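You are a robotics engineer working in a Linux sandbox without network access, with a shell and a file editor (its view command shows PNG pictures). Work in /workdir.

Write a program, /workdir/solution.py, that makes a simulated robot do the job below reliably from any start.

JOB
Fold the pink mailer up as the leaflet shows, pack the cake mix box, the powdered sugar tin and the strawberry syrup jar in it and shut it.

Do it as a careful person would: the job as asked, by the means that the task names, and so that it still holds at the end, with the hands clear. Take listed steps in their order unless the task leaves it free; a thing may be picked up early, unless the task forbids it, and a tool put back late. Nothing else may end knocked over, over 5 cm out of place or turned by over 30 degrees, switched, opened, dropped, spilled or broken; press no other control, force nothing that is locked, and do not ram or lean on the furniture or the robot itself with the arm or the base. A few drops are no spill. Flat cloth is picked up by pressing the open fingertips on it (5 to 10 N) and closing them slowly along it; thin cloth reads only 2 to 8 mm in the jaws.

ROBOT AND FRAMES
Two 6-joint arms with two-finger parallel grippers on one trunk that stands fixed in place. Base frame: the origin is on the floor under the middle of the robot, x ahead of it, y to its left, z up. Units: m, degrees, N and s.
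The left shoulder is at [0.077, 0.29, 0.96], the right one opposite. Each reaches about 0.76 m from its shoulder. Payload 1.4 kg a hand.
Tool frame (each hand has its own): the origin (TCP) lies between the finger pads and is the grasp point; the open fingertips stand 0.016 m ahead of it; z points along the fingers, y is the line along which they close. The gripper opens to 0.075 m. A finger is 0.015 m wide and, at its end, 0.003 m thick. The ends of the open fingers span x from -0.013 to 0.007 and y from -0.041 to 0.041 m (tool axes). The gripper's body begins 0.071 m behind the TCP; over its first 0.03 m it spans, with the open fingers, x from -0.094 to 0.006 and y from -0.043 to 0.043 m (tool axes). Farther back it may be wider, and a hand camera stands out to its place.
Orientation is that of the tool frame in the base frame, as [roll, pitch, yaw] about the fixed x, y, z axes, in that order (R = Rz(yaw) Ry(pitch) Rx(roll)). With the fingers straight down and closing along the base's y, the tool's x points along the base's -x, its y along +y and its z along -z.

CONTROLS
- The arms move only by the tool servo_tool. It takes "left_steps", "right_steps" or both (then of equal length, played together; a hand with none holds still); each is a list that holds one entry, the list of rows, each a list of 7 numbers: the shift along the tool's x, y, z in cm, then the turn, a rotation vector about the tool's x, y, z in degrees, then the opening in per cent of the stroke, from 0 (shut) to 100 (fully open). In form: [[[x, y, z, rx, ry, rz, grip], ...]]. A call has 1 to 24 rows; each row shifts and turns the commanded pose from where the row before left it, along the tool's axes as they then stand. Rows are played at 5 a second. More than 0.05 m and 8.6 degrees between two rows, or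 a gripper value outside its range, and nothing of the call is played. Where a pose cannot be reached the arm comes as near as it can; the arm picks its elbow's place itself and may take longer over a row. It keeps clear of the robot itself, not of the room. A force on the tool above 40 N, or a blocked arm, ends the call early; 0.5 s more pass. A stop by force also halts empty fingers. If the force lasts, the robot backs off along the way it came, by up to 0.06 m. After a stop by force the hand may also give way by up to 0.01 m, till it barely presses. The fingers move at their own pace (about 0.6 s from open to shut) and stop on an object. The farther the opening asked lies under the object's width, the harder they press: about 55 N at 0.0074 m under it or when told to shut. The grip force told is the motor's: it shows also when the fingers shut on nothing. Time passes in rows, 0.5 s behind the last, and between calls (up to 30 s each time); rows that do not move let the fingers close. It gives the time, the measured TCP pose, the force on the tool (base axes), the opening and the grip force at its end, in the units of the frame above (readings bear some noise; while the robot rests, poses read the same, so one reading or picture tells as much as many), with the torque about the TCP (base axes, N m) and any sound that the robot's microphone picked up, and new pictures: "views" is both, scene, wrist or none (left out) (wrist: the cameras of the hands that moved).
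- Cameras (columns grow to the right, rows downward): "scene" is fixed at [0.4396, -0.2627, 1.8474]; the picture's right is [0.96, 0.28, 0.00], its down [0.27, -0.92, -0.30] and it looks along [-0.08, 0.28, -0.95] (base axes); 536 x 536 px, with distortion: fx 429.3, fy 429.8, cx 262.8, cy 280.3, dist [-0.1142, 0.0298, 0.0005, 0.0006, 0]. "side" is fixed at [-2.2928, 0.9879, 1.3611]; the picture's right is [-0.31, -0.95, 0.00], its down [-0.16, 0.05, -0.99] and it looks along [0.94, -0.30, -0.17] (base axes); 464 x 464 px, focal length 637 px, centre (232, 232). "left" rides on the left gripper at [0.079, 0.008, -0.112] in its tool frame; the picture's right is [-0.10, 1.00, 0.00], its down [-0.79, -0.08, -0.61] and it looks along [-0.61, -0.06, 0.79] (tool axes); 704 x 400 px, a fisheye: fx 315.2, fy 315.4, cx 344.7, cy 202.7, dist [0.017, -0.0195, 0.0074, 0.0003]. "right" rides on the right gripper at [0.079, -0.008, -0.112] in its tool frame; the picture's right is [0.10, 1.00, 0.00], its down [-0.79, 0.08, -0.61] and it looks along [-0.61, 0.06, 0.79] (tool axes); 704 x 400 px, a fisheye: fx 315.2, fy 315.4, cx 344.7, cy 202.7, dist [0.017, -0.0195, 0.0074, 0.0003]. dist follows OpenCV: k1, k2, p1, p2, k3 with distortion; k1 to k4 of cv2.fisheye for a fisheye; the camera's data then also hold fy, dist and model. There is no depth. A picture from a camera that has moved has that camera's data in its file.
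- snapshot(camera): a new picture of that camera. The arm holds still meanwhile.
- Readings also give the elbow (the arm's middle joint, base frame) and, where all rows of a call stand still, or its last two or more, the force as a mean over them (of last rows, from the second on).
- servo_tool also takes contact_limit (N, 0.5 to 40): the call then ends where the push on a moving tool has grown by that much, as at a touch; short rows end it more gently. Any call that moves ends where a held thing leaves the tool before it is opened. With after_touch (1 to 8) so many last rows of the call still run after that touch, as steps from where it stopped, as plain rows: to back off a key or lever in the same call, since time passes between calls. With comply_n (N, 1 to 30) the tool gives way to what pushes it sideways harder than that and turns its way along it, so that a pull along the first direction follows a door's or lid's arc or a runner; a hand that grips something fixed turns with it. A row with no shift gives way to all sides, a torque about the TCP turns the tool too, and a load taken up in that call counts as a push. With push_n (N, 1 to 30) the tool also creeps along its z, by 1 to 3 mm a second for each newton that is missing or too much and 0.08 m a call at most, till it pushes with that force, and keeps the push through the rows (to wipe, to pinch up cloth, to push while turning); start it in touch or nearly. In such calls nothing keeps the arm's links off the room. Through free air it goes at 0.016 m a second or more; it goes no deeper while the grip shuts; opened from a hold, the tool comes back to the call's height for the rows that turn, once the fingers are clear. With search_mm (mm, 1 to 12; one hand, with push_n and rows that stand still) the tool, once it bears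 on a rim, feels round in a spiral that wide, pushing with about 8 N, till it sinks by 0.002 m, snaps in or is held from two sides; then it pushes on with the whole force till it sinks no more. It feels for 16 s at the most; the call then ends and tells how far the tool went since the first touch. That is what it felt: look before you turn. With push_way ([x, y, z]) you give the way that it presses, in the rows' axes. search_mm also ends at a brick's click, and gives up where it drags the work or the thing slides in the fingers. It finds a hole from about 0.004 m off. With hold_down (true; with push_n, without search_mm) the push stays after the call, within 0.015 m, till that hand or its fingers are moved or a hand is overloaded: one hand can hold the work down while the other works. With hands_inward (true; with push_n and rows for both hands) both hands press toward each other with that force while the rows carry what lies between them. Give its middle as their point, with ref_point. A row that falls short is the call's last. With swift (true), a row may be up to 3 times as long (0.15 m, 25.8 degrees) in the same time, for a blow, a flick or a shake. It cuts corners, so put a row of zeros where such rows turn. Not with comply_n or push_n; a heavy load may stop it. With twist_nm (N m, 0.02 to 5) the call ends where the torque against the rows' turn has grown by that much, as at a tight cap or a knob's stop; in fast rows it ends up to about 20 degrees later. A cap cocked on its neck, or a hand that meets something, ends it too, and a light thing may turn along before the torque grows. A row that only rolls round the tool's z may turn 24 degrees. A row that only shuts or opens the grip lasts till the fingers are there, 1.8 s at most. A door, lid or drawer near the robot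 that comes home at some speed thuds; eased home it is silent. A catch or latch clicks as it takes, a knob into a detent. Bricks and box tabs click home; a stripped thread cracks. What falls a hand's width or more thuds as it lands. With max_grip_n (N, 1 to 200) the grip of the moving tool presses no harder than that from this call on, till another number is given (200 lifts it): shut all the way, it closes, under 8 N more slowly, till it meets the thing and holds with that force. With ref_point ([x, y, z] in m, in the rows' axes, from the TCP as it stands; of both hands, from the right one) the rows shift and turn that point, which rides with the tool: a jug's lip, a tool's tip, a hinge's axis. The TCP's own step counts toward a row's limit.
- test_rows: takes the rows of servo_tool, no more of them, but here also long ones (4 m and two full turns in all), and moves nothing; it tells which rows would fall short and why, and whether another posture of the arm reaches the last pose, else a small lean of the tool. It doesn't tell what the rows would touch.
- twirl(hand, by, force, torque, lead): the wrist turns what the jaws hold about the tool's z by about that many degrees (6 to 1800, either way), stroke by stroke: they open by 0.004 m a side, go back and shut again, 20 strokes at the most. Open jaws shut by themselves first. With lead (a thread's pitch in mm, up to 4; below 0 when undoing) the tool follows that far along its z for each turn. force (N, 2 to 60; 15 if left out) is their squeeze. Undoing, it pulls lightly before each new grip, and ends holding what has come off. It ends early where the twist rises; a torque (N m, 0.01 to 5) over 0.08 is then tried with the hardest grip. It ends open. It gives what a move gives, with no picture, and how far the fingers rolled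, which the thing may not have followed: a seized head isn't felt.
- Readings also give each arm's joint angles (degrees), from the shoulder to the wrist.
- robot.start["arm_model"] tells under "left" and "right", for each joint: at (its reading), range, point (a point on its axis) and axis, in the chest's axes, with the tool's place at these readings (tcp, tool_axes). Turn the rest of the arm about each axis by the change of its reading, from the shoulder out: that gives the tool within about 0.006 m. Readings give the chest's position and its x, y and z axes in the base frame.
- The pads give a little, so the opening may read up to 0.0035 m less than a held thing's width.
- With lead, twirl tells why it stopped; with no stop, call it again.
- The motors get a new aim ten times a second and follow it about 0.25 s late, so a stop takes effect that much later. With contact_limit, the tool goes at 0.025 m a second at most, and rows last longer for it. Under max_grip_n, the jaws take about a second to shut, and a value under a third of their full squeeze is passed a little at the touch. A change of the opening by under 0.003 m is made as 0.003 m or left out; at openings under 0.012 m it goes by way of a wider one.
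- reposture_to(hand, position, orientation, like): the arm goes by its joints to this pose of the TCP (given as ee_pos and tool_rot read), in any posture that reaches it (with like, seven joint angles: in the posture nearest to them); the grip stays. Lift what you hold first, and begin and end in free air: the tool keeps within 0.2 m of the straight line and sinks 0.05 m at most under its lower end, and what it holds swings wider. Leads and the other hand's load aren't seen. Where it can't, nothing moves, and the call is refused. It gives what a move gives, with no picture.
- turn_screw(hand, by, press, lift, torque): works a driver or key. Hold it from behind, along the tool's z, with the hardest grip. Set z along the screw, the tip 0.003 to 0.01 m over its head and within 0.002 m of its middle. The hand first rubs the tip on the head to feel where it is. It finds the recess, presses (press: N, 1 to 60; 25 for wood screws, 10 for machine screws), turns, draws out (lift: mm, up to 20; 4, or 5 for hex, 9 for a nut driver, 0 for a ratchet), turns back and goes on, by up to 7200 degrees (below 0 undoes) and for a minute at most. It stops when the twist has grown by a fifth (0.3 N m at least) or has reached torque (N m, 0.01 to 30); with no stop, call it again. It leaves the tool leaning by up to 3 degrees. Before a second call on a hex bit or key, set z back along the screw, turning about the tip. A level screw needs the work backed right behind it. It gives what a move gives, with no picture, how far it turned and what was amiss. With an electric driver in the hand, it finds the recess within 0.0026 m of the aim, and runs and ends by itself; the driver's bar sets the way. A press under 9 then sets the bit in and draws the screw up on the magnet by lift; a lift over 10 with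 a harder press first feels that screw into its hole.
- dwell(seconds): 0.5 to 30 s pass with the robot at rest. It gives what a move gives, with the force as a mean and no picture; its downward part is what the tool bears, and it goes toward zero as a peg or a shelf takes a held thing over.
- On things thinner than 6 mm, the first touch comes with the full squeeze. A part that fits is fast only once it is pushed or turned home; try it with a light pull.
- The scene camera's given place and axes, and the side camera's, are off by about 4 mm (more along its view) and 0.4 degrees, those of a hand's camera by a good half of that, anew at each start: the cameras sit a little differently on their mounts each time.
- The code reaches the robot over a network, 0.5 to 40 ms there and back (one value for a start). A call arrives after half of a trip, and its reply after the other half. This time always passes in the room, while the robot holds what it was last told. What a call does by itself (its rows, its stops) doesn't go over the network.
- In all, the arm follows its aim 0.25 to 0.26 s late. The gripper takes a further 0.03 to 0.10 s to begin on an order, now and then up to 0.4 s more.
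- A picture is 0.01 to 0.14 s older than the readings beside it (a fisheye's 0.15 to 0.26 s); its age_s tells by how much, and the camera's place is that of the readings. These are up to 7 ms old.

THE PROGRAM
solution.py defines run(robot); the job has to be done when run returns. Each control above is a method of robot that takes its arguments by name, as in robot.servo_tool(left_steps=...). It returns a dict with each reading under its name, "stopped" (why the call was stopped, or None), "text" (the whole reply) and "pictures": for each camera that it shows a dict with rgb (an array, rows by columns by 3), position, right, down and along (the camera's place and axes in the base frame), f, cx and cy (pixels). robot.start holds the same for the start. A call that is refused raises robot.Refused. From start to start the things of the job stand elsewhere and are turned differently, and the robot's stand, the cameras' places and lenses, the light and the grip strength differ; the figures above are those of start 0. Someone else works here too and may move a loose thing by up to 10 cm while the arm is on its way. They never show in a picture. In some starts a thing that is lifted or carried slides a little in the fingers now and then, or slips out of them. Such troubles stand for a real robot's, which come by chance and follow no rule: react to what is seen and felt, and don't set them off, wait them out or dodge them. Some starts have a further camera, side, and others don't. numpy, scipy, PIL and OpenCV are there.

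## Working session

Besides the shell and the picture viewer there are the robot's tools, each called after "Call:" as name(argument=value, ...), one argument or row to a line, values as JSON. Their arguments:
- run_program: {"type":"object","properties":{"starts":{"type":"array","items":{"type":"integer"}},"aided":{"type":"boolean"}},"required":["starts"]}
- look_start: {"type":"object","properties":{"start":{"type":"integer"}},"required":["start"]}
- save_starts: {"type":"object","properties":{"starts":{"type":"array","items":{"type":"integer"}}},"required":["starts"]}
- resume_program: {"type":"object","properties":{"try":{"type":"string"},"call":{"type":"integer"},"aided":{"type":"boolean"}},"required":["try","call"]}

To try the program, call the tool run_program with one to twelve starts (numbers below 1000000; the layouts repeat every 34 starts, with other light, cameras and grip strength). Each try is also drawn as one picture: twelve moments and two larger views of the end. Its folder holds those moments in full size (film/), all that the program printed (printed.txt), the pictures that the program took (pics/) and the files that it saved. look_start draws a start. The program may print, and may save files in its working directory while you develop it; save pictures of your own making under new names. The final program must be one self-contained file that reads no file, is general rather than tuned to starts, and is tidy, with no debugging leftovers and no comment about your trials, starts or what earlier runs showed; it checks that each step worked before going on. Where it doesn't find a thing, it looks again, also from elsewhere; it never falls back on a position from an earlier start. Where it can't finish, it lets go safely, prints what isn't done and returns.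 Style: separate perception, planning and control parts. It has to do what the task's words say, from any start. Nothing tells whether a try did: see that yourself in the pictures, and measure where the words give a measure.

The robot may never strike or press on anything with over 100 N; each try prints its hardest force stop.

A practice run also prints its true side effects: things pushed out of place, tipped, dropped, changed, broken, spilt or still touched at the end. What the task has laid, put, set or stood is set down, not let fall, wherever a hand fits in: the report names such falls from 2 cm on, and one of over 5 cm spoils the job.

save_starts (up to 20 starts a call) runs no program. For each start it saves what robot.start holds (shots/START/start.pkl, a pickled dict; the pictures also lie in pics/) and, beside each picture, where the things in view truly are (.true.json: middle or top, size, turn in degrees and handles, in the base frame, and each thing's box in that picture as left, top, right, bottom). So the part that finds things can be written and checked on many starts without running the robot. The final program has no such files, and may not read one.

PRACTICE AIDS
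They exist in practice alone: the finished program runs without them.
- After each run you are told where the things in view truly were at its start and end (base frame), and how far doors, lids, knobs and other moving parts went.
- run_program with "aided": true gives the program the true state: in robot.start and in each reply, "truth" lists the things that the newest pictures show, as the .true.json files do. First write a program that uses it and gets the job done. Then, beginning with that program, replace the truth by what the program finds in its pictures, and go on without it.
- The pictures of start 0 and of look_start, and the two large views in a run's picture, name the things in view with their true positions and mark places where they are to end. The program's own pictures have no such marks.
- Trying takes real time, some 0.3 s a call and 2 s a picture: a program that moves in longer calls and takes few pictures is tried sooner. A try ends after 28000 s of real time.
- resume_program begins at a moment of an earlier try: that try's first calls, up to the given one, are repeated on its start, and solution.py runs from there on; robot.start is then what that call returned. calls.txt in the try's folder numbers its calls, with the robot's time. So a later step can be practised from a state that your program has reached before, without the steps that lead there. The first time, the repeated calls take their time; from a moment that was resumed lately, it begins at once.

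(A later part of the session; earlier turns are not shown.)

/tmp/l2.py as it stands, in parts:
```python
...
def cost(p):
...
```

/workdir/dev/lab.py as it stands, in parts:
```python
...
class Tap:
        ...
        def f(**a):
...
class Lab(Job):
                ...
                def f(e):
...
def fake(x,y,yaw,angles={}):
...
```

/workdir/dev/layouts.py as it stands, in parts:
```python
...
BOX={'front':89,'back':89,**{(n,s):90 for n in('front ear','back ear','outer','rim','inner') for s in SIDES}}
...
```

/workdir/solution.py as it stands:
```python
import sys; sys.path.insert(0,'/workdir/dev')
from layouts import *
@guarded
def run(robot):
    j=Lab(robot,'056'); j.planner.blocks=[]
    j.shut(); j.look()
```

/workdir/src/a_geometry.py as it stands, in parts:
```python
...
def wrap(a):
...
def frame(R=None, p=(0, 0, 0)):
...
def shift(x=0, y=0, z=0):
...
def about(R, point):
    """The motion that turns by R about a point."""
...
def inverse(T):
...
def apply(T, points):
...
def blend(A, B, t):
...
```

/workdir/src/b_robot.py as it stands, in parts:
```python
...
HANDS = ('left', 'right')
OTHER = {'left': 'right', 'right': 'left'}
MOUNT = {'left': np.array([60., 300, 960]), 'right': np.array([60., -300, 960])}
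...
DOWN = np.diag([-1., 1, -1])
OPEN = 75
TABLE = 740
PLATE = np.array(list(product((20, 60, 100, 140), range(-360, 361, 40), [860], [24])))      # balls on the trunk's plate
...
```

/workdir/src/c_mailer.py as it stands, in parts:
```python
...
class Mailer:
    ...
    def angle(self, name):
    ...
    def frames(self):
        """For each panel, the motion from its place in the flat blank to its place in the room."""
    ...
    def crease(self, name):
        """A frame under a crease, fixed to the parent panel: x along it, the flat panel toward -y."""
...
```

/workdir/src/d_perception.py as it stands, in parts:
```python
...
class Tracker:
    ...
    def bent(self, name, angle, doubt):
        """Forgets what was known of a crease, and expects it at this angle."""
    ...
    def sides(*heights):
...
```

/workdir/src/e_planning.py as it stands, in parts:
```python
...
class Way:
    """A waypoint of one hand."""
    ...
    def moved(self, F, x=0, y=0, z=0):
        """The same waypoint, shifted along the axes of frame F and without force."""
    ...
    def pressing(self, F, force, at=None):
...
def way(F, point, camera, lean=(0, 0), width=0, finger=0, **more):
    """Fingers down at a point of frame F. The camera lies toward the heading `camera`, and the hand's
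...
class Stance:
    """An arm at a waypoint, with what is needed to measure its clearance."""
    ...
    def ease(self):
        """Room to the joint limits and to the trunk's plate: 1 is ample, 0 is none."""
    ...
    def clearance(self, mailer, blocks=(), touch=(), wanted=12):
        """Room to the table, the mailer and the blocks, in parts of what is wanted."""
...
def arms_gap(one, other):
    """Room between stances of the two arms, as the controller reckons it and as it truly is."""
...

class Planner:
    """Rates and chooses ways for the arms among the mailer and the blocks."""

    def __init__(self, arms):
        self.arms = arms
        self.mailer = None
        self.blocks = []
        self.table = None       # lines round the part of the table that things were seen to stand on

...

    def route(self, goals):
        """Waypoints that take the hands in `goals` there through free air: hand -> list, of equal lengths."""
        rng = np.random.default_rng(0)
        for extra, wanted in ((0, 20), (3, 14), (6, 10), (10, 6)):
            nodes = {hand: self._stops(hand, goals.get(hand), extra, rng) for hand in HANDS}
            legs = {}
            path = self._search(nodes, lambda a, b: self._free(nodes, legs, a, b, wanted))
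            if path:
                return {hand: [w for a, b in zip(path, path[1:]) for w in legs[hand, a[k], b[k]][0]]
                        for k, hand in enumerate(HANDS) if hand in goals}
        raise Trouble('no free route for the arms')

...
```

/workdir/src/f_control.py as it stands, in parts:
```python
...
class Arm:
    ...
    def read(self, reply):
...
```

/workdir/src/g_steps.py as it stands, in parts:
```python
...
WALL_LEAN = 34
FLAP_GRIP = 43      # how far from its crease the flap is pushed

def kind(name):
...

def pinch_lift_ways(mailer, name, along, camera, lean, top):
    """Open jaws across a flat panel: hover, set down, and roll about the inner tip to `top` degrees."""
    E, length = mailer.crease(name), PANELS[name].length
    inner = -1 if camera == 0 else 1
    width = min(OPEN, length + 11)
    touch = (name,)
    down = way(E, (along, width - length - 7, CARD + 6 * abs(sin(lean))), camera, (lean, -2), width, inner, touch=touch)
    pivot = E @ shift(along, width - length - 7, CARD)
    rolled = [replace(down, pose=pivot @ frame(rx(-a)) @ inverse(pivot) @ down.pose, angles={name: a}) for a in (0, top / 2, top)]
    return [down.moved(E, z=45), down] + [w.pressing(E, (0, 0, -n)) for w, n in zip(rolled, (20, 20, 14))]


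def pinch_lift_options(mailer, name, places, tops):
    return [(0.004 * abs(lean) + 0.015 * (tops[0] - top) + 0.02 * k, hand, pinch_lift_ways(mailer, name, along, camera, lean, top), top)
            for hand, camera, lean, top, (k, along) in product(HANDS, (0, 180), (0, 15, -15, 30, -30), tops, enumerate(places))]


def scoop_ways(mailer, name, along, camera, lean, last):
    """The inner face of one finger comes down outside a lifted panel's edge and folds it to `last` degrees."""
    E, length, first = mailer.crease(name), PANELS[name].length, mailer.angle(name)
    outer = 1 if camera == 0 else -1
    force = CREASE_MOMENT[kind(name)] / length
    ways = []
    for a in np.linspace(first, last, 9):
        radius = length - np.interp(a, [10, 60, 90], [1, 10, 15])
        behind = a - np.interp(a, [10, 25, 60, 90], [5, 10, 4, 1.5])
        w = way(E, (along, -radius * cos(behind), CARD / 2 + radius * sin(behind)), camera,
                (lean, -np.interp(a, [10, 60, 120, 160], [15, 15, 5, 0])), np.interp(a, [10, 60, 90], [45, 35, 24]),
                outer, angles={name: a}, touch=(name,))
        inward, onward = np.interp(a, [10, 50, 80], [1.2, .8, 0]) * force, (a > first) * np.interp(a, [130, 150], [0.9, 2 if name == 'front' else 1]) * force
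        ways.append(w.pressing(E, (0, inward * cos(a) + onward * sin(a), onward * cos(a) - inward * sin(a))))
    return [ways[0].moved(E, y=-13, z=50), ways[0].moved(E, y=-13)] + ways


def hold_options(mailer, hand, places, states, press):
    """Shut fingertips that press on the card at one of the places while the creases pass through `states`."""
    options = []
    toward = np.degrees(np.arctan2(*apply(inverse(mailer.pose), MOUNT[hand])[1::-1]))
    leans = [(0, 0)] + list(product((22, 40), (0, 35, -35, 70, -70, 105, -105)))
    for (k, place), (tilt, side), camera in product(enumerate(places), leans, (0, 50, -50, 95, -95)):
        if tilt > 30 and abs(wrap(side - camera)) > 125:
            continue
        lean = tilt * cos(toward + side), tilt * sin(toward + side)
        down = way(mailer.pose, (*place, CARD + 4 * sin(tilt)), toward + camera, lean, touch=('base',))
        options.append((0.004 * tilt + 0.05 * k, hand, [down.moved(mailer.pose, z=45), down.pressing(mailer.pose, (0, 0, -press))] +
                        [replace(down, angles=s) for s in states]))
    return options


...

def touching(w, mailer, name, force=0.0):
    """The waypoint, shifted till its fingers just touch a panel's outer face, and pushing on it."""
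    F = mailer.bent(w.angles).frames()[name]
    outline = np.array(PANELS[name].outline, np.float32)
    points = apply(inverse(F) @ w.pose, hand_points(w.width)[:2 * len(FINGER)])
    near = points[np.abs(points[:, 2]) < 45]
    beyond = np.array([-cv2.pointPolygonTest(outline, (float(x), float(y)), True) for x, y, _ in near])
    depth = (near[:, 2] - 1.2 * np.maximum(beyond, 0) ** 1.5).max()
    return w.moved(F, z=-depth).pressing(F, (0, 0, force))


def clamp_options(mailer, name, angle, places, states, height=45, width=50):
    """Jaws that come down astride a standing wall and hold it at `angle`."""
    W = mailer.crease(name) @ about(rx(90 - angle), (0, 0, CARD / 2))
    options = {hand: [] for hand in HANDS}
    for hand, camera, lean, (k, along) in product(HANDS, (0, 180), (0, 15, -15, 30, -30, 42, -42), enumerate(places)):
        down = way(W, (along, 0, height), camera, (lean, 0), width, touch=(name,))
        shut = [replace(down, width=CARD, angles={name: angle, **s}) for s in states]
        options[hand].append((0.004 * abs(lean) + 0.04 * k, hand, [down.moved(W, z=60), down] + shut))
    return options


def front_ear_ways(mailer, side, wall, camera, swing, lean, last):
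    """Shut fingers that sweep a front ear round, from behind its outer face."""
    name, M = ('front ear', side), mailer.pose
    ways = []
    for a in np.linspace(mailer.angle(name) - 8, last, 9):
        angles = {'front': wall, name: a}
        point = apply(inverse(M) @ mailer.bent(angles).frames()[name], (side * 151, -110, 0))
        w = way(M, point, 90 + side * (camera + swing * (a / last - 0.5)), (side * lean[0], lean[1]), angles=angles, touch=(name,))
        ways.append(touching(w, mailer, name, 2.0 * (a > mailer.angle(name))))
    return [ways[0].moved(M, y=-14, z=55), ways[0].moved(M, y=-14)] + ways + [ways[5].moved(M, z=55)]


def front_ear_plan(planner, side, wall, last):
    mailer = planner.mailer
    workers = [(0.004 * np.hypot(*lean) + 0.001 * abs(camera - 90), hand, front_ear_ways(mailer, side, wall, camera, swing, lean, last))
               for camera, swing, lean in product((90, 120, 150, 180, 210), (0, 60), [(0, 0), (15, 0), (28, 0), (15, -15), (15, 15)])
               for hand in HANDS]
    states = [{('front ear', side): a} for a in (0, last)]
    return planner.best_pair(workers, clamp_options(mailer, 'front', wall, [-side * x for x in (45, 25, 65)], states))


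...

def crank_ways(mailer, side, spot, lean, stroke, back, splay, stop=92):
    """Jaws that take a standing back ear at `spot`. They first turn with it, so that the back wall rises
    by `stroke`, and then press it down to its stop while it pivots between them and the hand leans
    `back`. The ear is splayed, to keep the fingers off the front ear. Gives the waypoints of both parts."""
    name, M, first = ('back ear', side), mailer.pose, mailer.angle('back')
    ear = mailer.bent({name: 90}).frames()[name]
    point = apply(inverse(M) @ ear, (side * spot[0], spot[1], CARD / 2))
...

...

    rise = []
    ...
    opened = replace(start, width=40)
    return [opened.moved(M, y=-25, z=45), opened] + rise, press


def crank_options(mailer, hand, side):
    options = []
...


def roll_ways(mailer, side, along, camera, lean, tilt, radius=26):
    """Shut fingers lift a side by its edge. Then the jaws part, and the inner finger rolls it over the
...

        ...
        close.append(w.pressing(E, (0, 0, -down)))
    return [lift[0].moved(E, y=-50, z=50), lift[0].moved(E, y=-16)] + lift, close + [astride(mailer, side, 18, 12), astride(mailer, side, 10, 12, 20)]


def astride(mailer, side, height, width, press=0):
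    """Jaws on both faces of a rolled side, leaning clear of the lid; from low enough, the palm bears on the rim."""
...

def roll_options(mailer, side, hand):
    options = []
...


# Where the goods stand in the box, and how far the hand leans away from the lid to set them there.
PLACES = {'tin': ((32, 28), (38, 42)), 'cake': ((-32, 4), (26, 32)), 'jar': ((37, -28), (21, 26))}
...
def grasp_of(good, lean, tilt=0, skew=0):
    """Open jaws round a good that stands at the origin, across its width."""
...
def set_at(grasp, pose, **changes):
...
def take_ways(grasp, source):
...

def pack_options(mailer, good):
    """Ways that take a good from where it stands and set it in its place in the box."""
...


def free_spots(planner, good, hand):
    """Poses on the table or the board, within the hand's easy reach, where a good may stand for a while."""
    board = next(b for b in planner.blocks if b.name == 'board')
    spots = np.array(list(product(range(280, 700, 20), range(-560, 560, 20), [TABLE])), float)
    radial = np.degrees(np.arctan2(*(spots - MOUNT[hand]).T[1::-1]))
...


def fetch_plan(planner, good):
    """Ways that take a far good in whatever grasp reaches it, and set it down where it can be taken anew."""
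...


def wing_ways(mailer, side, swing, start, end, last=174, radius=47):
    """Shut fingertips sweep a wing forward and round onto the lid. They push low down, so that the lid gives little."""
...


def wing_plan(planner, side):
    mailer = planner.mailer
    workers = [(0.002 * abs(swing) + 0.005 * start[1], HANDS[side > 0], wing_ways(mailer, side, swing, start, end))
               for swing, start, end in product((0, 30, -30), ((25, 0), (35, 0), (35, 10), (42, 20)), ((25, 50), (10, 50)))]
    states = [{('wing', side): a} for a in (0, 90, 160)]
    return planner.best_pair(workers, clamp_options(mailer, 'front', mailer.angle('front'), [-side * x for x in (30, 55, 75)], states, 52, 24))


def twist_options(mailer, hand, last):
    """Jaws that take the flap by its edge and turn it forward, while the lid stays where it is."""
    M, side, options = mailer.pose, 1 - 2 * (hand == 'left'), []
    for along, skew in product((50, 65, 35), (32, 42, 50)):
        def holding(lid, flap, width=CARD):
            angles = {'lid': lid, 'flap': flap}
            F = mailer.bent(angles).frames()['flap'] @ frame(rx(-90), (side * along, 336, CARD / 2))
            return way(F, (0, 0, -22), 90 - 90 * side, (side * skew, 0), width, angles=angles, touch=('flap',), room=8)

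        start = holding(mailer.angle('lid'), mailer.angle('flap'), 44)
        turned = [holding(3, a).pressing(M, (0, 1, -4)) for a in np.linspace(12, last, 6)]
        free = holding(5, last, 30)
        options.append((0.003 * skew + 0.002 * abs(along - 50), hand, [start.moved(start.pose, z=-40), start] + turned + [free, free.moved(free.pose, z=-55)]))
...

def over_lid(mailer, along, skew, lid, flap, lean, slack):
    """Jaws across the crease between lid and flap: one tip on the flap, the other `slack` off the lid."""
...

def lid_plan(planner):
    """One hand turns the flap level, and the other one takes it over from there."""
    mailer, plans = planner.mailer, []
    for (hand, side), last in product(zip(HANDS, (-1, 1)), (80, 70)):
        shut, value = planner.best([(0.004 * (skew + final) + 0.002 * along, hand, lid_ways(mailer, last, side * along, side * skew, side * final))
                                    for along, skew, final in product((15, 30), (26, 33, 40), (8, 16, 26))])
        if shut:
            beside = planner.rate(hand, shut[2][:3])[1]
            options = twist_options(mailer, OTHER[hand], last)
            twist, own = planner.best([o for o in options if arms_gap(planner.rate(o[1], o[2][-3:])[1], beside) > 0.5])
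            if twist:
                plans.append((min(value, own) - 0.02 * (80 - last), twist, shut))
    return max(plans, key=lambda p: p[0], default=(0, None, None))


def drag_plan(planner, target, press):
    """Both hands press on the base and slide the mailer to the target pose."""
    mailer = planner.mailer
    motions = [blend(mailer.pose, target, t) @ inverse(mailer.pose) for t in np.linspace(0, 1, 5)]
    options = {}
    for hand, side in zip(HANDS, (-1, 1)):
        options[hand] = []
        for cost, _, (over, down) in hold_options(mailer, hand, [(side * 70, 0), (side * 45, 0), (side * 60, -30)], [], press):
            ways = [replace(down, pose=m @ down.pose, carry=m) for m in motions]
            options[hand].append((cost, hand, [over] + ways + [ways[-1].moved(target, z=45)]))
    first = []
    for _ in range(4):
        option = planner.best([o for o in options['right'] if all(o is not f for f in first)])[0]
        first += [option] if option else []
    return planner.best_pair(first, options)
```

View /workdir/v/m.png

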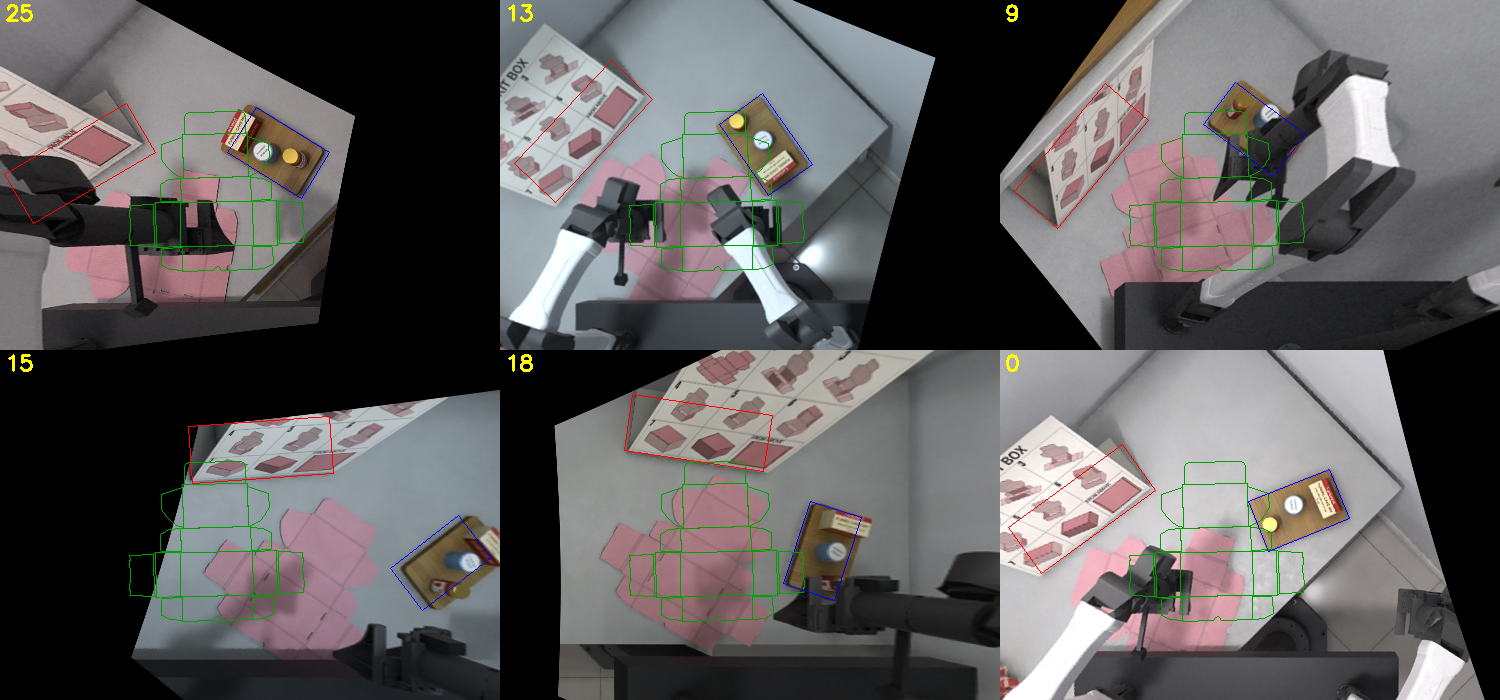

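```bash
cd /workdir; cp -r src /workdir/dev/src_old; python3 - <<'E'
p='src/e_planning.py'; s=open(p).read()
old=s[s.index("class Planner:"):s.index("    def route(self, goals):")]
new='''class Option:
    """One way of making a move: its cost, the hand, and how its waypoints follow from the mailer."""

    def __init__(self, cost, hand, make, *args):
        self.cost, self.hand, self.make, self.args = cost, hand, make, args

    def ways(self, mailer):
        return self.make(mailer, *self.args)


@dataclass
class Plan:
    """The options that were chosen, one a hand. Its value is the room that they leave, less their cost."""
    value: float
    options: tuple = ()

    def ways(self, mailer):
        return {option.hand: option.ways(mailer) for option in self.options}


class Planner:
    """Rates and chooses ways for the arms among the mailer and the blocks."""

    def __init__(self, arms):
        self.arms = arms
        self.mailer = None
        self.blocks = []
        self.table = None       # lines round the part of the table that things were seen to stand on
        self.keeper = None      # the hand that keeps hold of the mailer
        self.floor = -0.6       # the least value of a plan

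    def block(self, name):
        return next(b for b in self.blocks if b.name == name)

    def supposing(self, **changes):
        planner = copy(self)
        vars(planner).update(changes)
        return planner

    def rate(self, hand, ways, beat=-np.inf):
        """The least room along the waypoints (1 at most), and their stances. Gives up below `beat`."""
        stances, worst = [], 1.0
        for w in ways:
            stances.append(Stance(self.arms[hand], w))
            worst = min(worst, stances[-1].ease())
            if worst <= beat:
                return worst, stances
        for w, stance in zip(ways, stances):
            mailer = Mailer(w.carry @ self.mailer.pose, {**self.mailer.angles, **w.angles})
            worst = min(worst, stance.clearance(mailer, self.blocks, w.touch, w.room))
            if worst <= beat:
                break
        return worst, stances

    def best(self, options, beside=(), floor=None, rated=None):
        """The plan of the best option. `beside` are stances of the other arm; `rated` keeps ratings from call to call."""
        plan = Plan(self.floor if floor is None else floor)
        if self.keeper and not beside:
            beside = [Stance(self.arms[self.keeper], self.arms[self.keeper].goal)]
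        for option in sorted(options, key=lambda o: o.cost):
            if 1 - option.cost <= plan.value:
                break
            if option.hand == self.keeper:
                continue
            if rated is None:
                room, stances = self.rate(option.hand, option.ways(self.mailer), plan.value + option.cost)
            else:
                if option not in rated:
                    rated[option] = self.rate(option.hand, option.ways(self.mailer), plan.value + option.cost)
                room, stances = rated[option]
            if beside and room - option.cost > plan.value:
                room = min(room, arms_gap(stances, beside))
            if room - option.cost > plan.value:
                plan = Plan(room - option.cost, (option,))
        return plan

    def best_pair(self, workers, helpers):
        """The plan of the best of the workers' options together with one of the helpers' for the other hand."""
        ranked, rated, plan = [], {}, Plan(self.floor)
        for option in workers:
            room, stances = self.rate(option.hand, option.ways(self.mailer), self.floor + option.cost)
            ranked.append((room - option.cost, option, stances))
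        for own, option, stances in sorted(ranked, key=lambda r: -r[0]):
            if own <= plan.value:
                break
            helps = self.best([o for o in helpers if o.hand != option.hand], stances, plan.value, rated)
            if helps.options:
                plan = Plan(min(own, helps.value), (option, *helps.options))
        return plan

'''
s=s.replace(old,new)
open(p,'w').write(s)

p='src/g_steps.py'; s=open(p).read()
def sub(a,b,new):
    global s
    i=s.index(a); j=s.index(b,i) if b else len(s); s=s[:i]+new+s[j:]

sub("def pinch_lift_ways","def pinch_lift_ways",'''def viewing_ways(_, target, toward, pitch, roll, far):
    """A pose from which the camera has the target in the part of its picture that the fingers leave free."""
    R = rz(toward) @ ry(-pitch) @ rx(roll) @ DOWN
    return [Way(frame(R, target - R @ (far * np.array([-sin(25), 0, cos(25)]) + CAMERA)), OPEN, room=35)]


def viewing_options(hand, target, swing=0, pitch=8, roll=0, far=340):
    """Poses round the wished one; `swing` turns the line of sight from the arm's own direction to the other side."""
    side = SIDES[HANDS.index(hand)]
    toward = np.degrees(np.arctan2(*(target - MOUNT[hand])[1::-1]))
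    return [Option(0.008 * abs(a) + 0.012 * abs(b) + 0.003 * abs(c), hand, viewing_ways, target, toward - side * (swing + a), pitch + b, side * roll, far + c)
            for a, b, c in product((0, 20, -20, 40, -40), (0, 10, -10, 22, -22), (0, 50, -40, 100))]


def viewing_plan(planner, target, spread=30, **wish):
    """Both hands, or the one that is free, look at the target, each at a point `spread` to its own side."""
    left, right = (viewing_options(hand, target + (0, side * spread, 0), **wish) for hand, side in zip(HANDS, SIDES))
    plan = Plan(0) if planner.keeper else planner.supposing(floor=0).best_pair(left, right)
    return plan if plan.options else planner.best(left + right)


''')
sub("def pinch_lift_options","def scoop_ways",'''def pinch_lift_plan(planner, name):
    places, tops = {'inner': (0, 20, -20), 'front': (30, -30, 60, -60), 'back ear': (0,)}[kind(name)], (50, 40, 32)
    return planner.best([Option(0.004 * abs(lean) + 0.3 * (abs(lean) > 15) + 0.015 * (tops[0] - top) + 0.02 * k, hand, pinch_lift_ways, name, along, camera, lean, top)
                         for hand, camera, lean, top, (k, along) in product(HANDS, (0, 180), (0, 8, -8, 15, -15, 24, -24), tops, enumerate(places))])


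''')
sub("def hold_options","def touching",'''def hold_ways(mailer, place, camera, lean, press, states):
    """Shut fingertips that press on the card while the creases pass through `states`."""
    down = way(mailer.pose, (*place, CARD + 4 * sin(np.hypot(*lean))), camera, lean, touch=('base',))
    return [down.moved(mailer.pose, z=45), down.pressing(mailer.pose, (0, 0, -press))] + [replace(down, angles=s) for s in states]


def hold_options(mailer, hand, places, make, *args):
    toward = np.degrees(np.arctan2(*apply(inverse(mailer.pose), MOUNT[hand])[1::-1]))
    leans = [(0, 0)] + list(product((22, 40), (0, 35, -35, 70, -70, 105, -105)))
    return [Option(0.004 * tilt + 0.05 * k, hand, make, place, toward + camera, (tilt * cos(toward + side), tilt * sin(toward + side)), *args)
            for (k, place), (tilt, side), camera in product(enumerate(places), leans, (0, 50, -50, 95, -95))
            if tilt < 30 or abs(wrap(side - camera)) <= 125]


def scoop_plan(planner, name):
    if name == 'front':
        places, last, holds, press = (55, -55, 30, -30), 142, [(x, 22) for x in (0, 35, -35, 65, -65)], 22
    else:
        places, last, holds, press = (0,), 163, [(name[1] * x, y) for x, y in [(-30, 80), (0, 40), (-60, 40), (60, 0), (0, 0)]], 12
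    states = [{name: a} for a in (planner.mailer.angle(name), 90, 120, last)]
    workers = [Option(0.004 * abs(lean) + 0.02 * k, hand, scoop_ways, name, along, camera, lean, last)
               for hand, camera, lean, (k, along) in product(HANDS, (0, 180), (0, 15, -15, 30, -30), enumerate(places))]
    return planner.best_pair(workers, [o for hand in HANDS for o in hold_options(planner.mailer, hand, holds, hold_ways, press, states)])


def overfold_ways(mailer, along, camera, lean):
    """Shut fingertips that help to press the front wall down, past the angle at which its ears meet the sides."""
    E = mailer.crease('front')
    over, down = (way(E, (along, -PRESS_RADIUS * cos(a), CARD + PRESS_RADIUS * sin(a)), camera, (lean, 0), angles={'front': a},
                      touch=('front',), room=6) for a in (138, 158))
    return [over.moved(E, z=45), over, down.pressing(E, (0, 0, -30))]


def overfold_plan(planner, side):
    return planner.best([Option(0.004 * lean + 0.002 * (60 - along), hand, overfold_ways, side * along, camera, side * lean)
                         for hand, along, camera, lean in product(HANDS, (60, 40, 75), (0, 180, -90, 90, -135, -45), (0, 15, 25))])


''')
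sub("def clamp_options","def front_ear_ways",'''def clamp_ways(mailer, angle, along, camera, lean, states, height, width):
    """Jaws that come down astride the standing front wall and hold it at `angle`."""
    W = mailer.crease('front') @ about(rx(90 - angle), (0, 0, CARD / 2))
    down = way(W, (along, 0, height), camera, (lean, 0), width, touch=('front',))
    return [down.moved(W, z=60), down] + [replace(down, width=CARD, angles={'front': angle, **s}) for s in states]


def clamp_options(angle, places, states, height=45, width=50):
    return [Option(0.004 * abs(lean) + 0.04 * k, hand, clamp_ways, angle, along, camera, lean, states, height, width)
            for hand, camera, lean, (k, along) in product(HANDS, (0, 180), (0, 15, -15, 30, -30, 42, -42), enumerate(places))]


''')
sub("def front_ear_plan","def crank_ways",'''def front_ear_plan(planner, side, wall=86, last=162):
    workers = [Option(0.004 * np.hypot(*lean) + 0.001 * abs(camera - 90), hand, front_ear_ways, side, wall, camera, swing, lean, last)
               for hand, camera, swing, lean in product(HANDS, (90, 120, 150, 180, 210), (0, 60), [(0, 0), (15, 0), (28, 0), (15, -15), (15, 15)])]
    return planner.best_pair(workers, clamp_options(wall, [-side * x for x in (45, 25, 65)], [{('front ear', side): a} for a in (0, last)]))


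def back_ear_ways(mailer, side, lean, tilt, last):
    """Shut fingers that bend a standing back ear inward, from behind its outer face."""
    name, M, ways = ('back ear', side), mailer.pose, []
    for a in np.linspace(mailer.angle(name) - 8, last, 6):
        point = apply(inverse(M) @ mailer.bent({name: a}).frames()[name], (side * 148, 110, 0))
        w = way(M, point, -90, (side * lean, -tilt), angles={name: a}, touch=(name,))
        ways.append(touching(w, mailer, name, 2.0 * (a > mailer.angle(name))))
    return [ways[0].moved(M, x=side * 12, y=-30, z=50), ways[0].moved(M, x=side * 12)] + ways


def back_ear_plan(planner, side, last):
    return planner.best([Option(0.004 * lean + 0.01 * (34 - tilt), HANDS[side > 0], back_ear_ways, side, lean, tilt, last)
                         for lean, tilt in product((0, 12, 24), (34, 26))])


''')
s=s.replace("the fingers off the front ear. Gives the waypoints of both parts.","the fingers off the front ear.")
s=s.replace("    return [opened.moved(M, y=-25, z=45), opened] + rise, press\n","    return [opened.moved(M, y=-25, z=45), opened] + rise + press\n")
sub("def crank_options","def roll_ways",'''def crank_plan(planner):
    return planner.best([Option(0.03 * max(60 - lean - end, 0) + 0.005 * (back + splay - 18), 'left', crank_ways, -1, (149, 101), lean, lean + end, back, splay)
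                         for lean, end, back, splay in product(range(-6, 25, 3), (48, 45, 42), (0, 4, 8), (18, 23))])


''')
s=s.replace("+ lift, close + [astride","+ lift + close + [astride")
sub("def roll_options","# Where the goods stand",'''def roll_plan(planner, side):
    return planner.best([Option(0.004 * abs(lean - 25) + 0.01 * (35 - tilt) - 0.004 * along, HANDS[side > 0], roll_ways,
                                side, side * along, 90 + side * 90, -side * lean, tilt)
                         for along, lean, tilt in product((0, -12), (18, 25, 32), (35, 28))])


''')
sub("def pack_options","def free_spots",'''def pack_ways(mailer, good, lean, spin, skew):
    """Take a good from where it stands, and set it in its place in the box."""
    grasp, target = grasp_of(good, lean), mailer.pose @ frame(rz(skew), (*PLACES[good.name][0], CARD))
    put = set_at(grasp, target, width=good.size[0] + 7, room=1, touch=tuple(PLACES))
    return take_ways(grasp, good.pose @ frame(rz(spin))) + [put.moved(target, y=-20, z=100), put.moved(target, y=-3, z=45), put]


def pack_plan(planner, good):
    leans, spins, skews = PLACES[good.name][1], range(0, 360, 20 if good.round else 180), (0, 15, -15) if good.round else (0,)
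    return planner.best([Option(0.004 * abs(skew) + 0.02 * abs(lean - leans[0]), hand, pack_ways, good, lean, spin, skew)
                         for hand, lean, spin, skew in product(HANDS, leans, spins, skews)])


''')
s=s.replace("    board = next(b for b in planner.blocks if b.name == 'board')\n","    board = planner.block('board')\n")
sub("def fetch_plan","def wing_ways",'''def fetch_ways(_, good, grasp, spin, target=None):
    """Take a good and, if there is a target, set it down there."""
    ways = take_ways(grasp, good.pose @ frame(rz(spin)))
    if target is not None:
        over, put = take_ways(replace(grasp, width=min(OPEN, good.size[0] + 14)), target)
        ways += [over, put.moved(target, z=25), put]
    return ways


def fetch_plan(planner, good):
    """Takes a far good in whatever grasp reaches it, and sets it down where it can be taken anew."""
    slants = [(0, 0)] if good.round else list(product((0, 8, -8, 15, -15, 20, -20), (0, 10, -10, 18, -18, 25, -25)))
    grasps = [(0.003 * lean + 0.025 * np.hypot(*slant), grasp_of(good, lean, *slant)) for lean, slant in product((0, 15, 30, 42, 50, 55, 60, 64), slants)]
    takes = [planner.best([Option(cost, hand, fetch_ways, good, grasp, spin) for (cost, grasp), spin in product(grasps, range(0, 360, 10 if good.round else 180))])
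             for hand in HANDS]
    for plan in sorted(takes, key=lambda p: -p.value):
        for take in plan.options:
            for spot in free_spots(planner, good, take.hand):
                puts = planner.best([Option(take.cost, take.hand, fetch_ways, *take.args, spot @ frame(rz(spin)))
                                     for spin in range(0, 360, 20 if good.round else 180)], floor=min(plan.value, 0.3 - take.cost) - 0.01)
                if puts.options and pack_plan(planner.supposing(floor=0.4), good.at(spot)).options:
                    return puts
    return Plan(planner.floor)


''')
sub("def wing_plan","def over_lid",'''def wing_plan(planner, side):
    workers = [Option(0.002 * abs(swing) + 0.005 * start[1], HANDS[side > 0], wing_ways, side, swing, start, end)
               for swing, start, end in product((0, 30, -30), ((25, 0), (35, 0), (35, 10), (42, 20)), ((25, 50), (10, 50)))]
    states = [{('wing', side): a} for a in (0, 90, 160)]
    return planner.best_pair(workers, clamp_options(planner.mailer.angle('front'), [-side * x for x in (30, 55, 75)], states, 52, 24))


def twist_ways(mailer, along, skew, last):
    """Jaws that take the flap by its edge and turn it forward, while the lid stays where it is."""
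    def holding(lid, flap, width=CARD):
        angles = {'lid': lid, 'flap': flap}
        F = mailer.bent(angles).frames()['flap'] @ frame(rx(-90), (along, 336, CARD / 2))
        return way(F, (0, 0, -22), 90 - 90 * np.sign(skew), (skew, 0), width, angles=angles, touch=('flap',), room=8)

    start, free = holding(mailer.angle('lid'), mailer.angle('flap'), 44), holding(5, last, 30)
    turned = [holding(3, a).pressing(mailer.pose, (0, 1, -4)) for a in np.linspace(mailer.angle('flap') + 12, last, 6)]
    return [start.moved(start.pose, z=-40), start] + turned + [free, free.moved(free.pose, z=-55)]


''')
sub("def lid_plan",None,'''def lid_plan(planner):
    """One hand turns the flap level, and the other one takes it over from there."""
    mailer, plans = planner.mailer, [Plan(planner.floor)]
    for (hand, side), last in product(zip(HANDS, (-1, 1)), (80, 70)):
        shut = planner.best([Option(0.004 * (skew + final) + 0.002 * along, hand, lid_ways, last, side * along, side * skew, side * final)
                             for along, skew, final in product((15, 30), (26, 33, 40), (8, 16, 26))])
        if shut.options:
            beside = planner.rate(hand, shut.ways(mailer)[hand][:3])[1]
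            twists = [Option(0.003 * skew + 0.002 * abs(along - 50), OTHER[hand], twist_ways, -side * along, -side * skew, last)
                      for along, skew in product((50, 65, 35), (32, 42, 50))]
            twist = planner.best([o for o in twists if arms_gap(planner.rate(o.hand, o.ways(mailer)[-3:])[1], beside) > 0.5])
            if twist.options:
                plans.append(Plan(min(shut.value, twist.value) - 0.02 * (80 - last), twist.options + shut.options))
    return max(plans, key=lambda p: p.value)


def drag_ways(mailer, place, camera, lean, target, press=9):
    """Shut fingertips press on the base and go along with it to the target pose."""
    over, down = hold_ways(mailer, place, camera, lean, press, [])
    motions = [blend(mailer.pose, target, t) @ inverse(mailer.pose) for t in np.linspace(0, 1, 4)]
    ways = [replace(down, pose=m @ down.pose, carry=m) for m in motions]
    return [over] + ways + [ways[-1].moved(target, z=45)]


def drag_plan(planner, target):
    left, right = (hold_options(planner.mailer, hand, [(side * 70, 0), (side * 45, 0), (side * 60, -30), (side * 60, 45)], drag_ways, target)
                   for hand, side in zip(HANDS, (-1, 1)))
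    first = []
    for _ in range(4):
        first += planner.best([o for o in right if o not in first]).options
    return planner.best_pair(first, left)


def carry_ways(mailer, side, target):
    """Jaws that take a rolled side and go along with it to the target pose."""
    down = astride(mailer, side, 30, 30)
    motions = [blend(mailer.pose, target, t) @ inverse(mailer.pose) for t in np.linspace(0, 1, 4)]
    return [down.moved(down.pose, z=-75), down] + [replace(down, pose=m @ down.pose, carry=m) for m in motions]


def carry_plan(planner, target):
    return planner.best([Option(0, HANDS[side > 0], carry_ways, side, target) for side in SIDES if planner.mailer.angle(('outer', side)) > 70])
''')
s=s.replace("FLAP_GRIP = 43 ","PRESS_RADIUS = 66   # how far from its crease the front wall is pressed down\nFLAP_GRIP = 43 ")
open(p,'w').write(s)
p='src/b_robot.py'; s=open(p).read()
s=s.replace("OPEN = 75\n","CAMERA = np.array([79., 0, -112])       # in the tool frame\nOPEN = 75\n"); open(p,'w').write(s)
E
cat > /tmp/tm.py <<'E'
import sys; sys.path[:0]=['/workdir/dev','/workdir/tools']
from layouts import *
def T(n,f,*a):
    t=time.time(); r=f(*a); print('%s %.2f %.1fs'%(n,r.value,time.time()-t),[o.hand for o in r.options],end='; ')
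for pose in [(378,100,-89),(400,150,-70)]:
    p=fake(*pose); S=lambda a:p.supposing(mailer=p.mailer.bent(a)); print(pose)
    T('view',viewing_plan,p,p.mailer.pose[:3,3]); T('drag',drag_plan,p,shift(20,50)@p.mailer.pose)
    for s in SIDES: T('inner',pinch_lift_plan,p,('inner',s))
    T('pf',pinch_lift_plan,p,'front'); T('sf',scoop_plan,S({'front':15}),'front'); A={'front':87}
    for s in SIDES: T('pe',pinch_lift_plan,S(A),('back ear',s)); T('se',scoop_plan,S({**A,('back ear',s):15}),('back ear',s)); A['back ear',s]=88
    for s in SIDES: T('fe',front_ear_plan,S({**A,('front ear',s):-25}),s); A['front ear',s]=88
    A.update({('inner',s):20 for s in SIDES}); T('ck',crank_plan,S(A)); A['back']=86; T('r1',roll_plan,S(A),1); T('r2',roll_plan,S(A),-1)
    T('w',wing_plan,S(BOX),1); T('w',wing_plan,S(BOX),-1); T('lid',lid_plan,S({**BOX,('wing',1):90,('wing',-1):90})); T('view',viewing_plan,S(BOX),p.mailer.pose[:3,3]); T('carry',carry_plan,S(BOX),shift(20,0)@p.mailer.pose); print()
E
OMP_NUM_THREADS=1 python3 /tmp/tm.py
```

```text
(378, 100, -89)
view 0.88 0.1s ['left', 'right']; drag 0.91 0.7s ['right', 'left']; inner 0.94 0.0s ['right']; inner 1.00 0.0s ['left']; pf 0.80 0.1s ['left']; sf 0.52 3.8s ['right', 'left']; pe 0.65 0.0s ['left']; se 0.81 0.2s ['right', 'left']; pe 0.97 0.0s ['left']; se 0.85 0.2s ['left', 'right']; fe 0.86 1.4s ['right', 'left']; fe 0.89 1.2s ['left', 'right']; ck 0.27 2.0s ['left']; r1 0.69 0.4s ['right']; r2 0.69 0.3s ['left']; w 0.94 0.7s ['right', 'left']; w 0.90 0.7s ['left', 'right']; lid 0.83 0.7s ['right', 'left']; view 0.88 0.1s ['left', 'right']; carry 1.00 0.0s ['right']; 
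(400, 150, -70)
view 0.88 0.1s ['left', 'right']; drag 0.91 0.2s ['right', 'left']; inner 0.91 0.0s ['right']; inner 1.00 0.0s ['left']; pf 0.97 0.0s ['left']; sf 0.84 2.9s ['right', 'left']; pe 0.60 0.0s ['left']; se -0.60 0.0s []; pe 0.97 0.0s ['left']; se 0.86 0.1s ['left', 'right']; fe 0.88 1.3s ['right', 'left']; fe 0.88 1.1s ['left', 'right']; ck -0.18 1.0s ['left']; r1 0.69 0.4s ['right']; r2 -0.50 0.1s ['left']; w -0.60 0.2s []; w 0.94 0.7s ['left', 'right']; lid -0.60 0.5s []; view 0.85 0.1s ['left', 'right']; carry 1.00 0.0s ['right']; 
```

```bash
cd /workdir; cat runs/035*/solution.py | cut -c1-260; cat runs/035*/log.txt | cut -c1-200 | tail -14; cat runs/036*/solution.py | cut -c1-260 | head -14; cat runs/036*/log.txt | cut -c1-200 | head -24
```

```text
import sys; sys.path.insert(0,'/workdir/dev')
from lab import *
@guarded
def run(robot):
    j=Lab(robot,'034'); name='front'; E=j.mailer.crease(name); R=j.arms['right']
    def at(a,along,cam,lean,r=67): return way(E,(along,-r*cos(a)-1.5*sin(a),1.5+r*sin(a)-1.5*cos(a)),cam,(lean,0),angles={name:a},touch=(name,))
    opts=[(0.004*abs(l),'left',[at(138,x,c,l).moved(E,z=40),at(138,x,c,l),at(160,x,c,l).pressing(E,(0,0,-30))],(x,c,l)) for x in(-40,-60) for c in(0,180,-90,90,-135) for l in(0,-15,-25)]
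    o,v=j.planner.best(opts,[Stance(R,R.goal)]); print(v,o[3])
    j.go({'left':o[2][0]}); j.move({'left':[o[2][1].moved(E,z=8)]}); j.rig.settle(['left'])
    for a,f,g in((140,10,13),(145,20,13),(150,30,13),(155,30,22),(160,30,30)):
        w=scoop_ways(j.mailer,name,60,0,30,a)[-1]
        j.move({'left':[at(a,*o[3]).pressing(E,(0,0,-f))],'right':[w.pressing(E,(0,0,-g))]},step=8,hold=2,views='scene'); j.note('crush %d'%f,E,'left','right')
    j.move({'left':[at(140,*o[3]),o[2][0]],'right':[scoop_ways(j.mailer,name,60,0,30,137)[-1]]}); j.go({'left':PARKED['left']})
    ways=scoop_ways(j.mailer.bent({name:75}),name,60,0,30,137)
    back=[replace(w.moved(E),width=45) for w in ways[:1:-1]]
    j.move({'right':back+[back[-1].moved(E,y=-8,z=50)]},step=20); j.look()
226.8 c109 crush 30  L[-62.2  66.8  19.9] e[-2.2  4.3 -5.9] F[-0.2 -1.1 25.3] w0.0 R[66.4 38.2  7.9] e[  6.4 -15.7 -14.8] F[-1.7  4.3 26.6] w28.8 | M(404,119,-76.9) fr=163 l.frea=-75 r.frea=-75 l.baea
!! 229.4 stopped in row 10 (right hand): the held thing left the tool; the commanded pose is now the measured one []
mailer,name,60,0,30,137)[-1]]}); j.go({'left':PARKED['left']})
    ~~~~~~^^^^^^^^^^^^^^^^^^^^^^^^^^^^^^^^^^^^^^^^^^^^^^^^^^^^^^^^^^^^^^^^^^^^^^^^^^^^^^^^^^^^^^
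  File "/workdir/src/f_control.py", line 128, in move
    self._take(self.robot.servo_tool(**rows, **options), paths)
    ~~~~~~~~~~^^^^^^^^^^^^^^^^^^^^^^^^^^^^^^^^^^^^^^^^^^^^^^^^^
  File "/workdir/dev/lab.py", line 40, in _take
    try: Rig._take(s,reply,hands)
         ~~~~~~~~~^^^^^^^^^^^^^^^
  File "/workdir/src/f_control.py", line 149, in _take
    raise Stopped(reply['stopped'] or 'a pose could not be reached')
lab.Stopped: stopped in row 10 (right hand): the held thing left the tool; the commanded pose is now the measured one

import sys; sys.path.insert(0,'/workdir/dev')
from lab import *
@guarded
def run(robot):
    j=Lab(robot,'035'); name='front'; E=j.mailer.crease(name); L=j.arms['left'].goal
    j.move({'left':[L.moved(E,y=-6,z=12),L.moved(E,y=-6,z=60)],'right':[scoop_ways(j.mailer,name,60,0,30,137)[-1]]}); j.go({'left':PARKED['left']})
    ways=scoop_ways(j.mailer.bent({name:75}),name,60,0,30,137)
    back=[replace(w.moved(E),width=45) for w in ways[:1:-1]]
    j.move({'right':back+[back[-1].moved(E,y=-8,z=50)]},step=20); j.look()
    j.plan.mailer=j.mailer.bent({'front':84})
    j.pinch_lift(('inner',1),(-30,),tops=(44,38,32)); j.look()
    for s in SIDES: j.plan.mailer=j.mailer.bent({'front':84}); j.front_ear(s); j.look()
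resume 225.2 /st_225.2.pkl
  look M(404,119,-76.9) fr=154 l.frea=-45 r.frea=-45 l.baea=86 r.baea=90 l.in=20
!! 228.1 stopped in row 11 (right hand): the held thing left the tool; the commanded pose is now the measured one []
   forces at stop {'left': array([-0.2, -0.1,  0.1]), 'right': array([ 2.2,  0.8, -0.3])} t: 228.1
left_ee_pos: [0.3744, 0.1768, 0.8019]
left_tool_rot: [179.7, 0.8, -166.8]
left_force: [-0.2, -0.1, 0.1]
left_ft_torque: [-0.02, -0.04, -0.01]
left_gripper_width: 0.0
left_grip_force: 43.6
left_joint angles: [17.9, 32.6, 0.0, 104.7, 42.1, 90.7, 31.1]
left_elbow: [0.2141, 0.2499, 1.1819]
righ
  look M(409,123,-77.8) fr=89 l.frea=-26 r.frea=-26 l.baea=86 r.baea=90 l.in=20
pinch ('inner', 1) 0.90 top 38 [191 -30   3] cam-90 lean[2 0]
240.8 c117 above  R[-29.2   0.1  11.9] e[ 0.8  3.1 -0.1] F[ 3.5  1.  -0.9] w74.4 | M(409,123,-77.8) fr=89 l.frea=-26 r.frea=-26 l.baea=86 r.baea=90 l.in=20
242.9 c118 down  R[-33.7 -13.3  -5.5] e[-3.7  2.2 -8. ] F[ 1.6  0.9 18.8] w74.4 | M(409,123,-77.8) fr=89 l.frea=-26 r.frea=-26 l.baea=86 r.baea=90 l.in=20
248.5 c119 shut [-34.2  -1.8  -5.1]  R[-34.2 -12.   -5.5] e[-4.2  3.5 -8. ] F[ 1.1  0.6 18.9] w70.4 | M(408,122,-77.3) fr=89 l.frea=-26 r.frea=-26 l.baea=86 r.baea=90 l.in=20
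251.4 c120 top  R[-33.3   6.3  -6.3] e[-3.3  4.4 -6.7] F[-3.  -2.5 13.1] w70.4 | M(408,122,-77.3) fr=89 l.frea=-26 r.frea=-26 l.baea=86 r.ri=3 r.baea=90 l.in=20 r.in=34
  look M(411,123,-78.1) fr=89 l.frea=-26 r.frea=-26 l.baea=86 r.baea=90 l.in=20 r.in=13
front ear 1 0.82 [ 129 -116   42] cam-162 lean[15  0] || [ 65 -46  47] cam-90 lean[15  0] || [-45 -70  45] cam179 lean[-15  -4]
268.1 c129 clamped  R[ 129.9 -132.5   39.9] e[ 0.5 -2.9 -1.8] F[-0.2 -0.8  1.4] w0.0 L[-43.2 -65.7  48.8] e[1.8 3.8 3.9] F[0.  0.6 0.1] w2.8 | M(415,125,-77.8) fr=86 l.frea=-26 r.frea=-26 l.baea=86 r.
270.6 c130 sweep  R[123.9 -24.7  51. ] e[-7.2  6.6  3.4] F[ 1.8 -2.1  0.1] w0.0 L[-43.9 -66.4  48.2] e[1.1 3.1 3.3] F[-0.5  0.4  0.5] w2.8 | M(415,126,-76.7) fr=86 l.frea=-26 r.frea=63 l.baea=86 r.bae
273.8 c131 sweep  R[ 63.2 -48.9  45.4] e[-1.3 -2.6 -1.1] F[-1.3  4.1 -0.8] w0.0 L[-44.4 -67.6  48.2] e[0.6 1.9 3.3] F[-0.7 -0.3  1.1] w2.8 | M(413,126,-77.1) fr=86 l.frea=-26 r.frea=172 l.baea=86 r.ba
```

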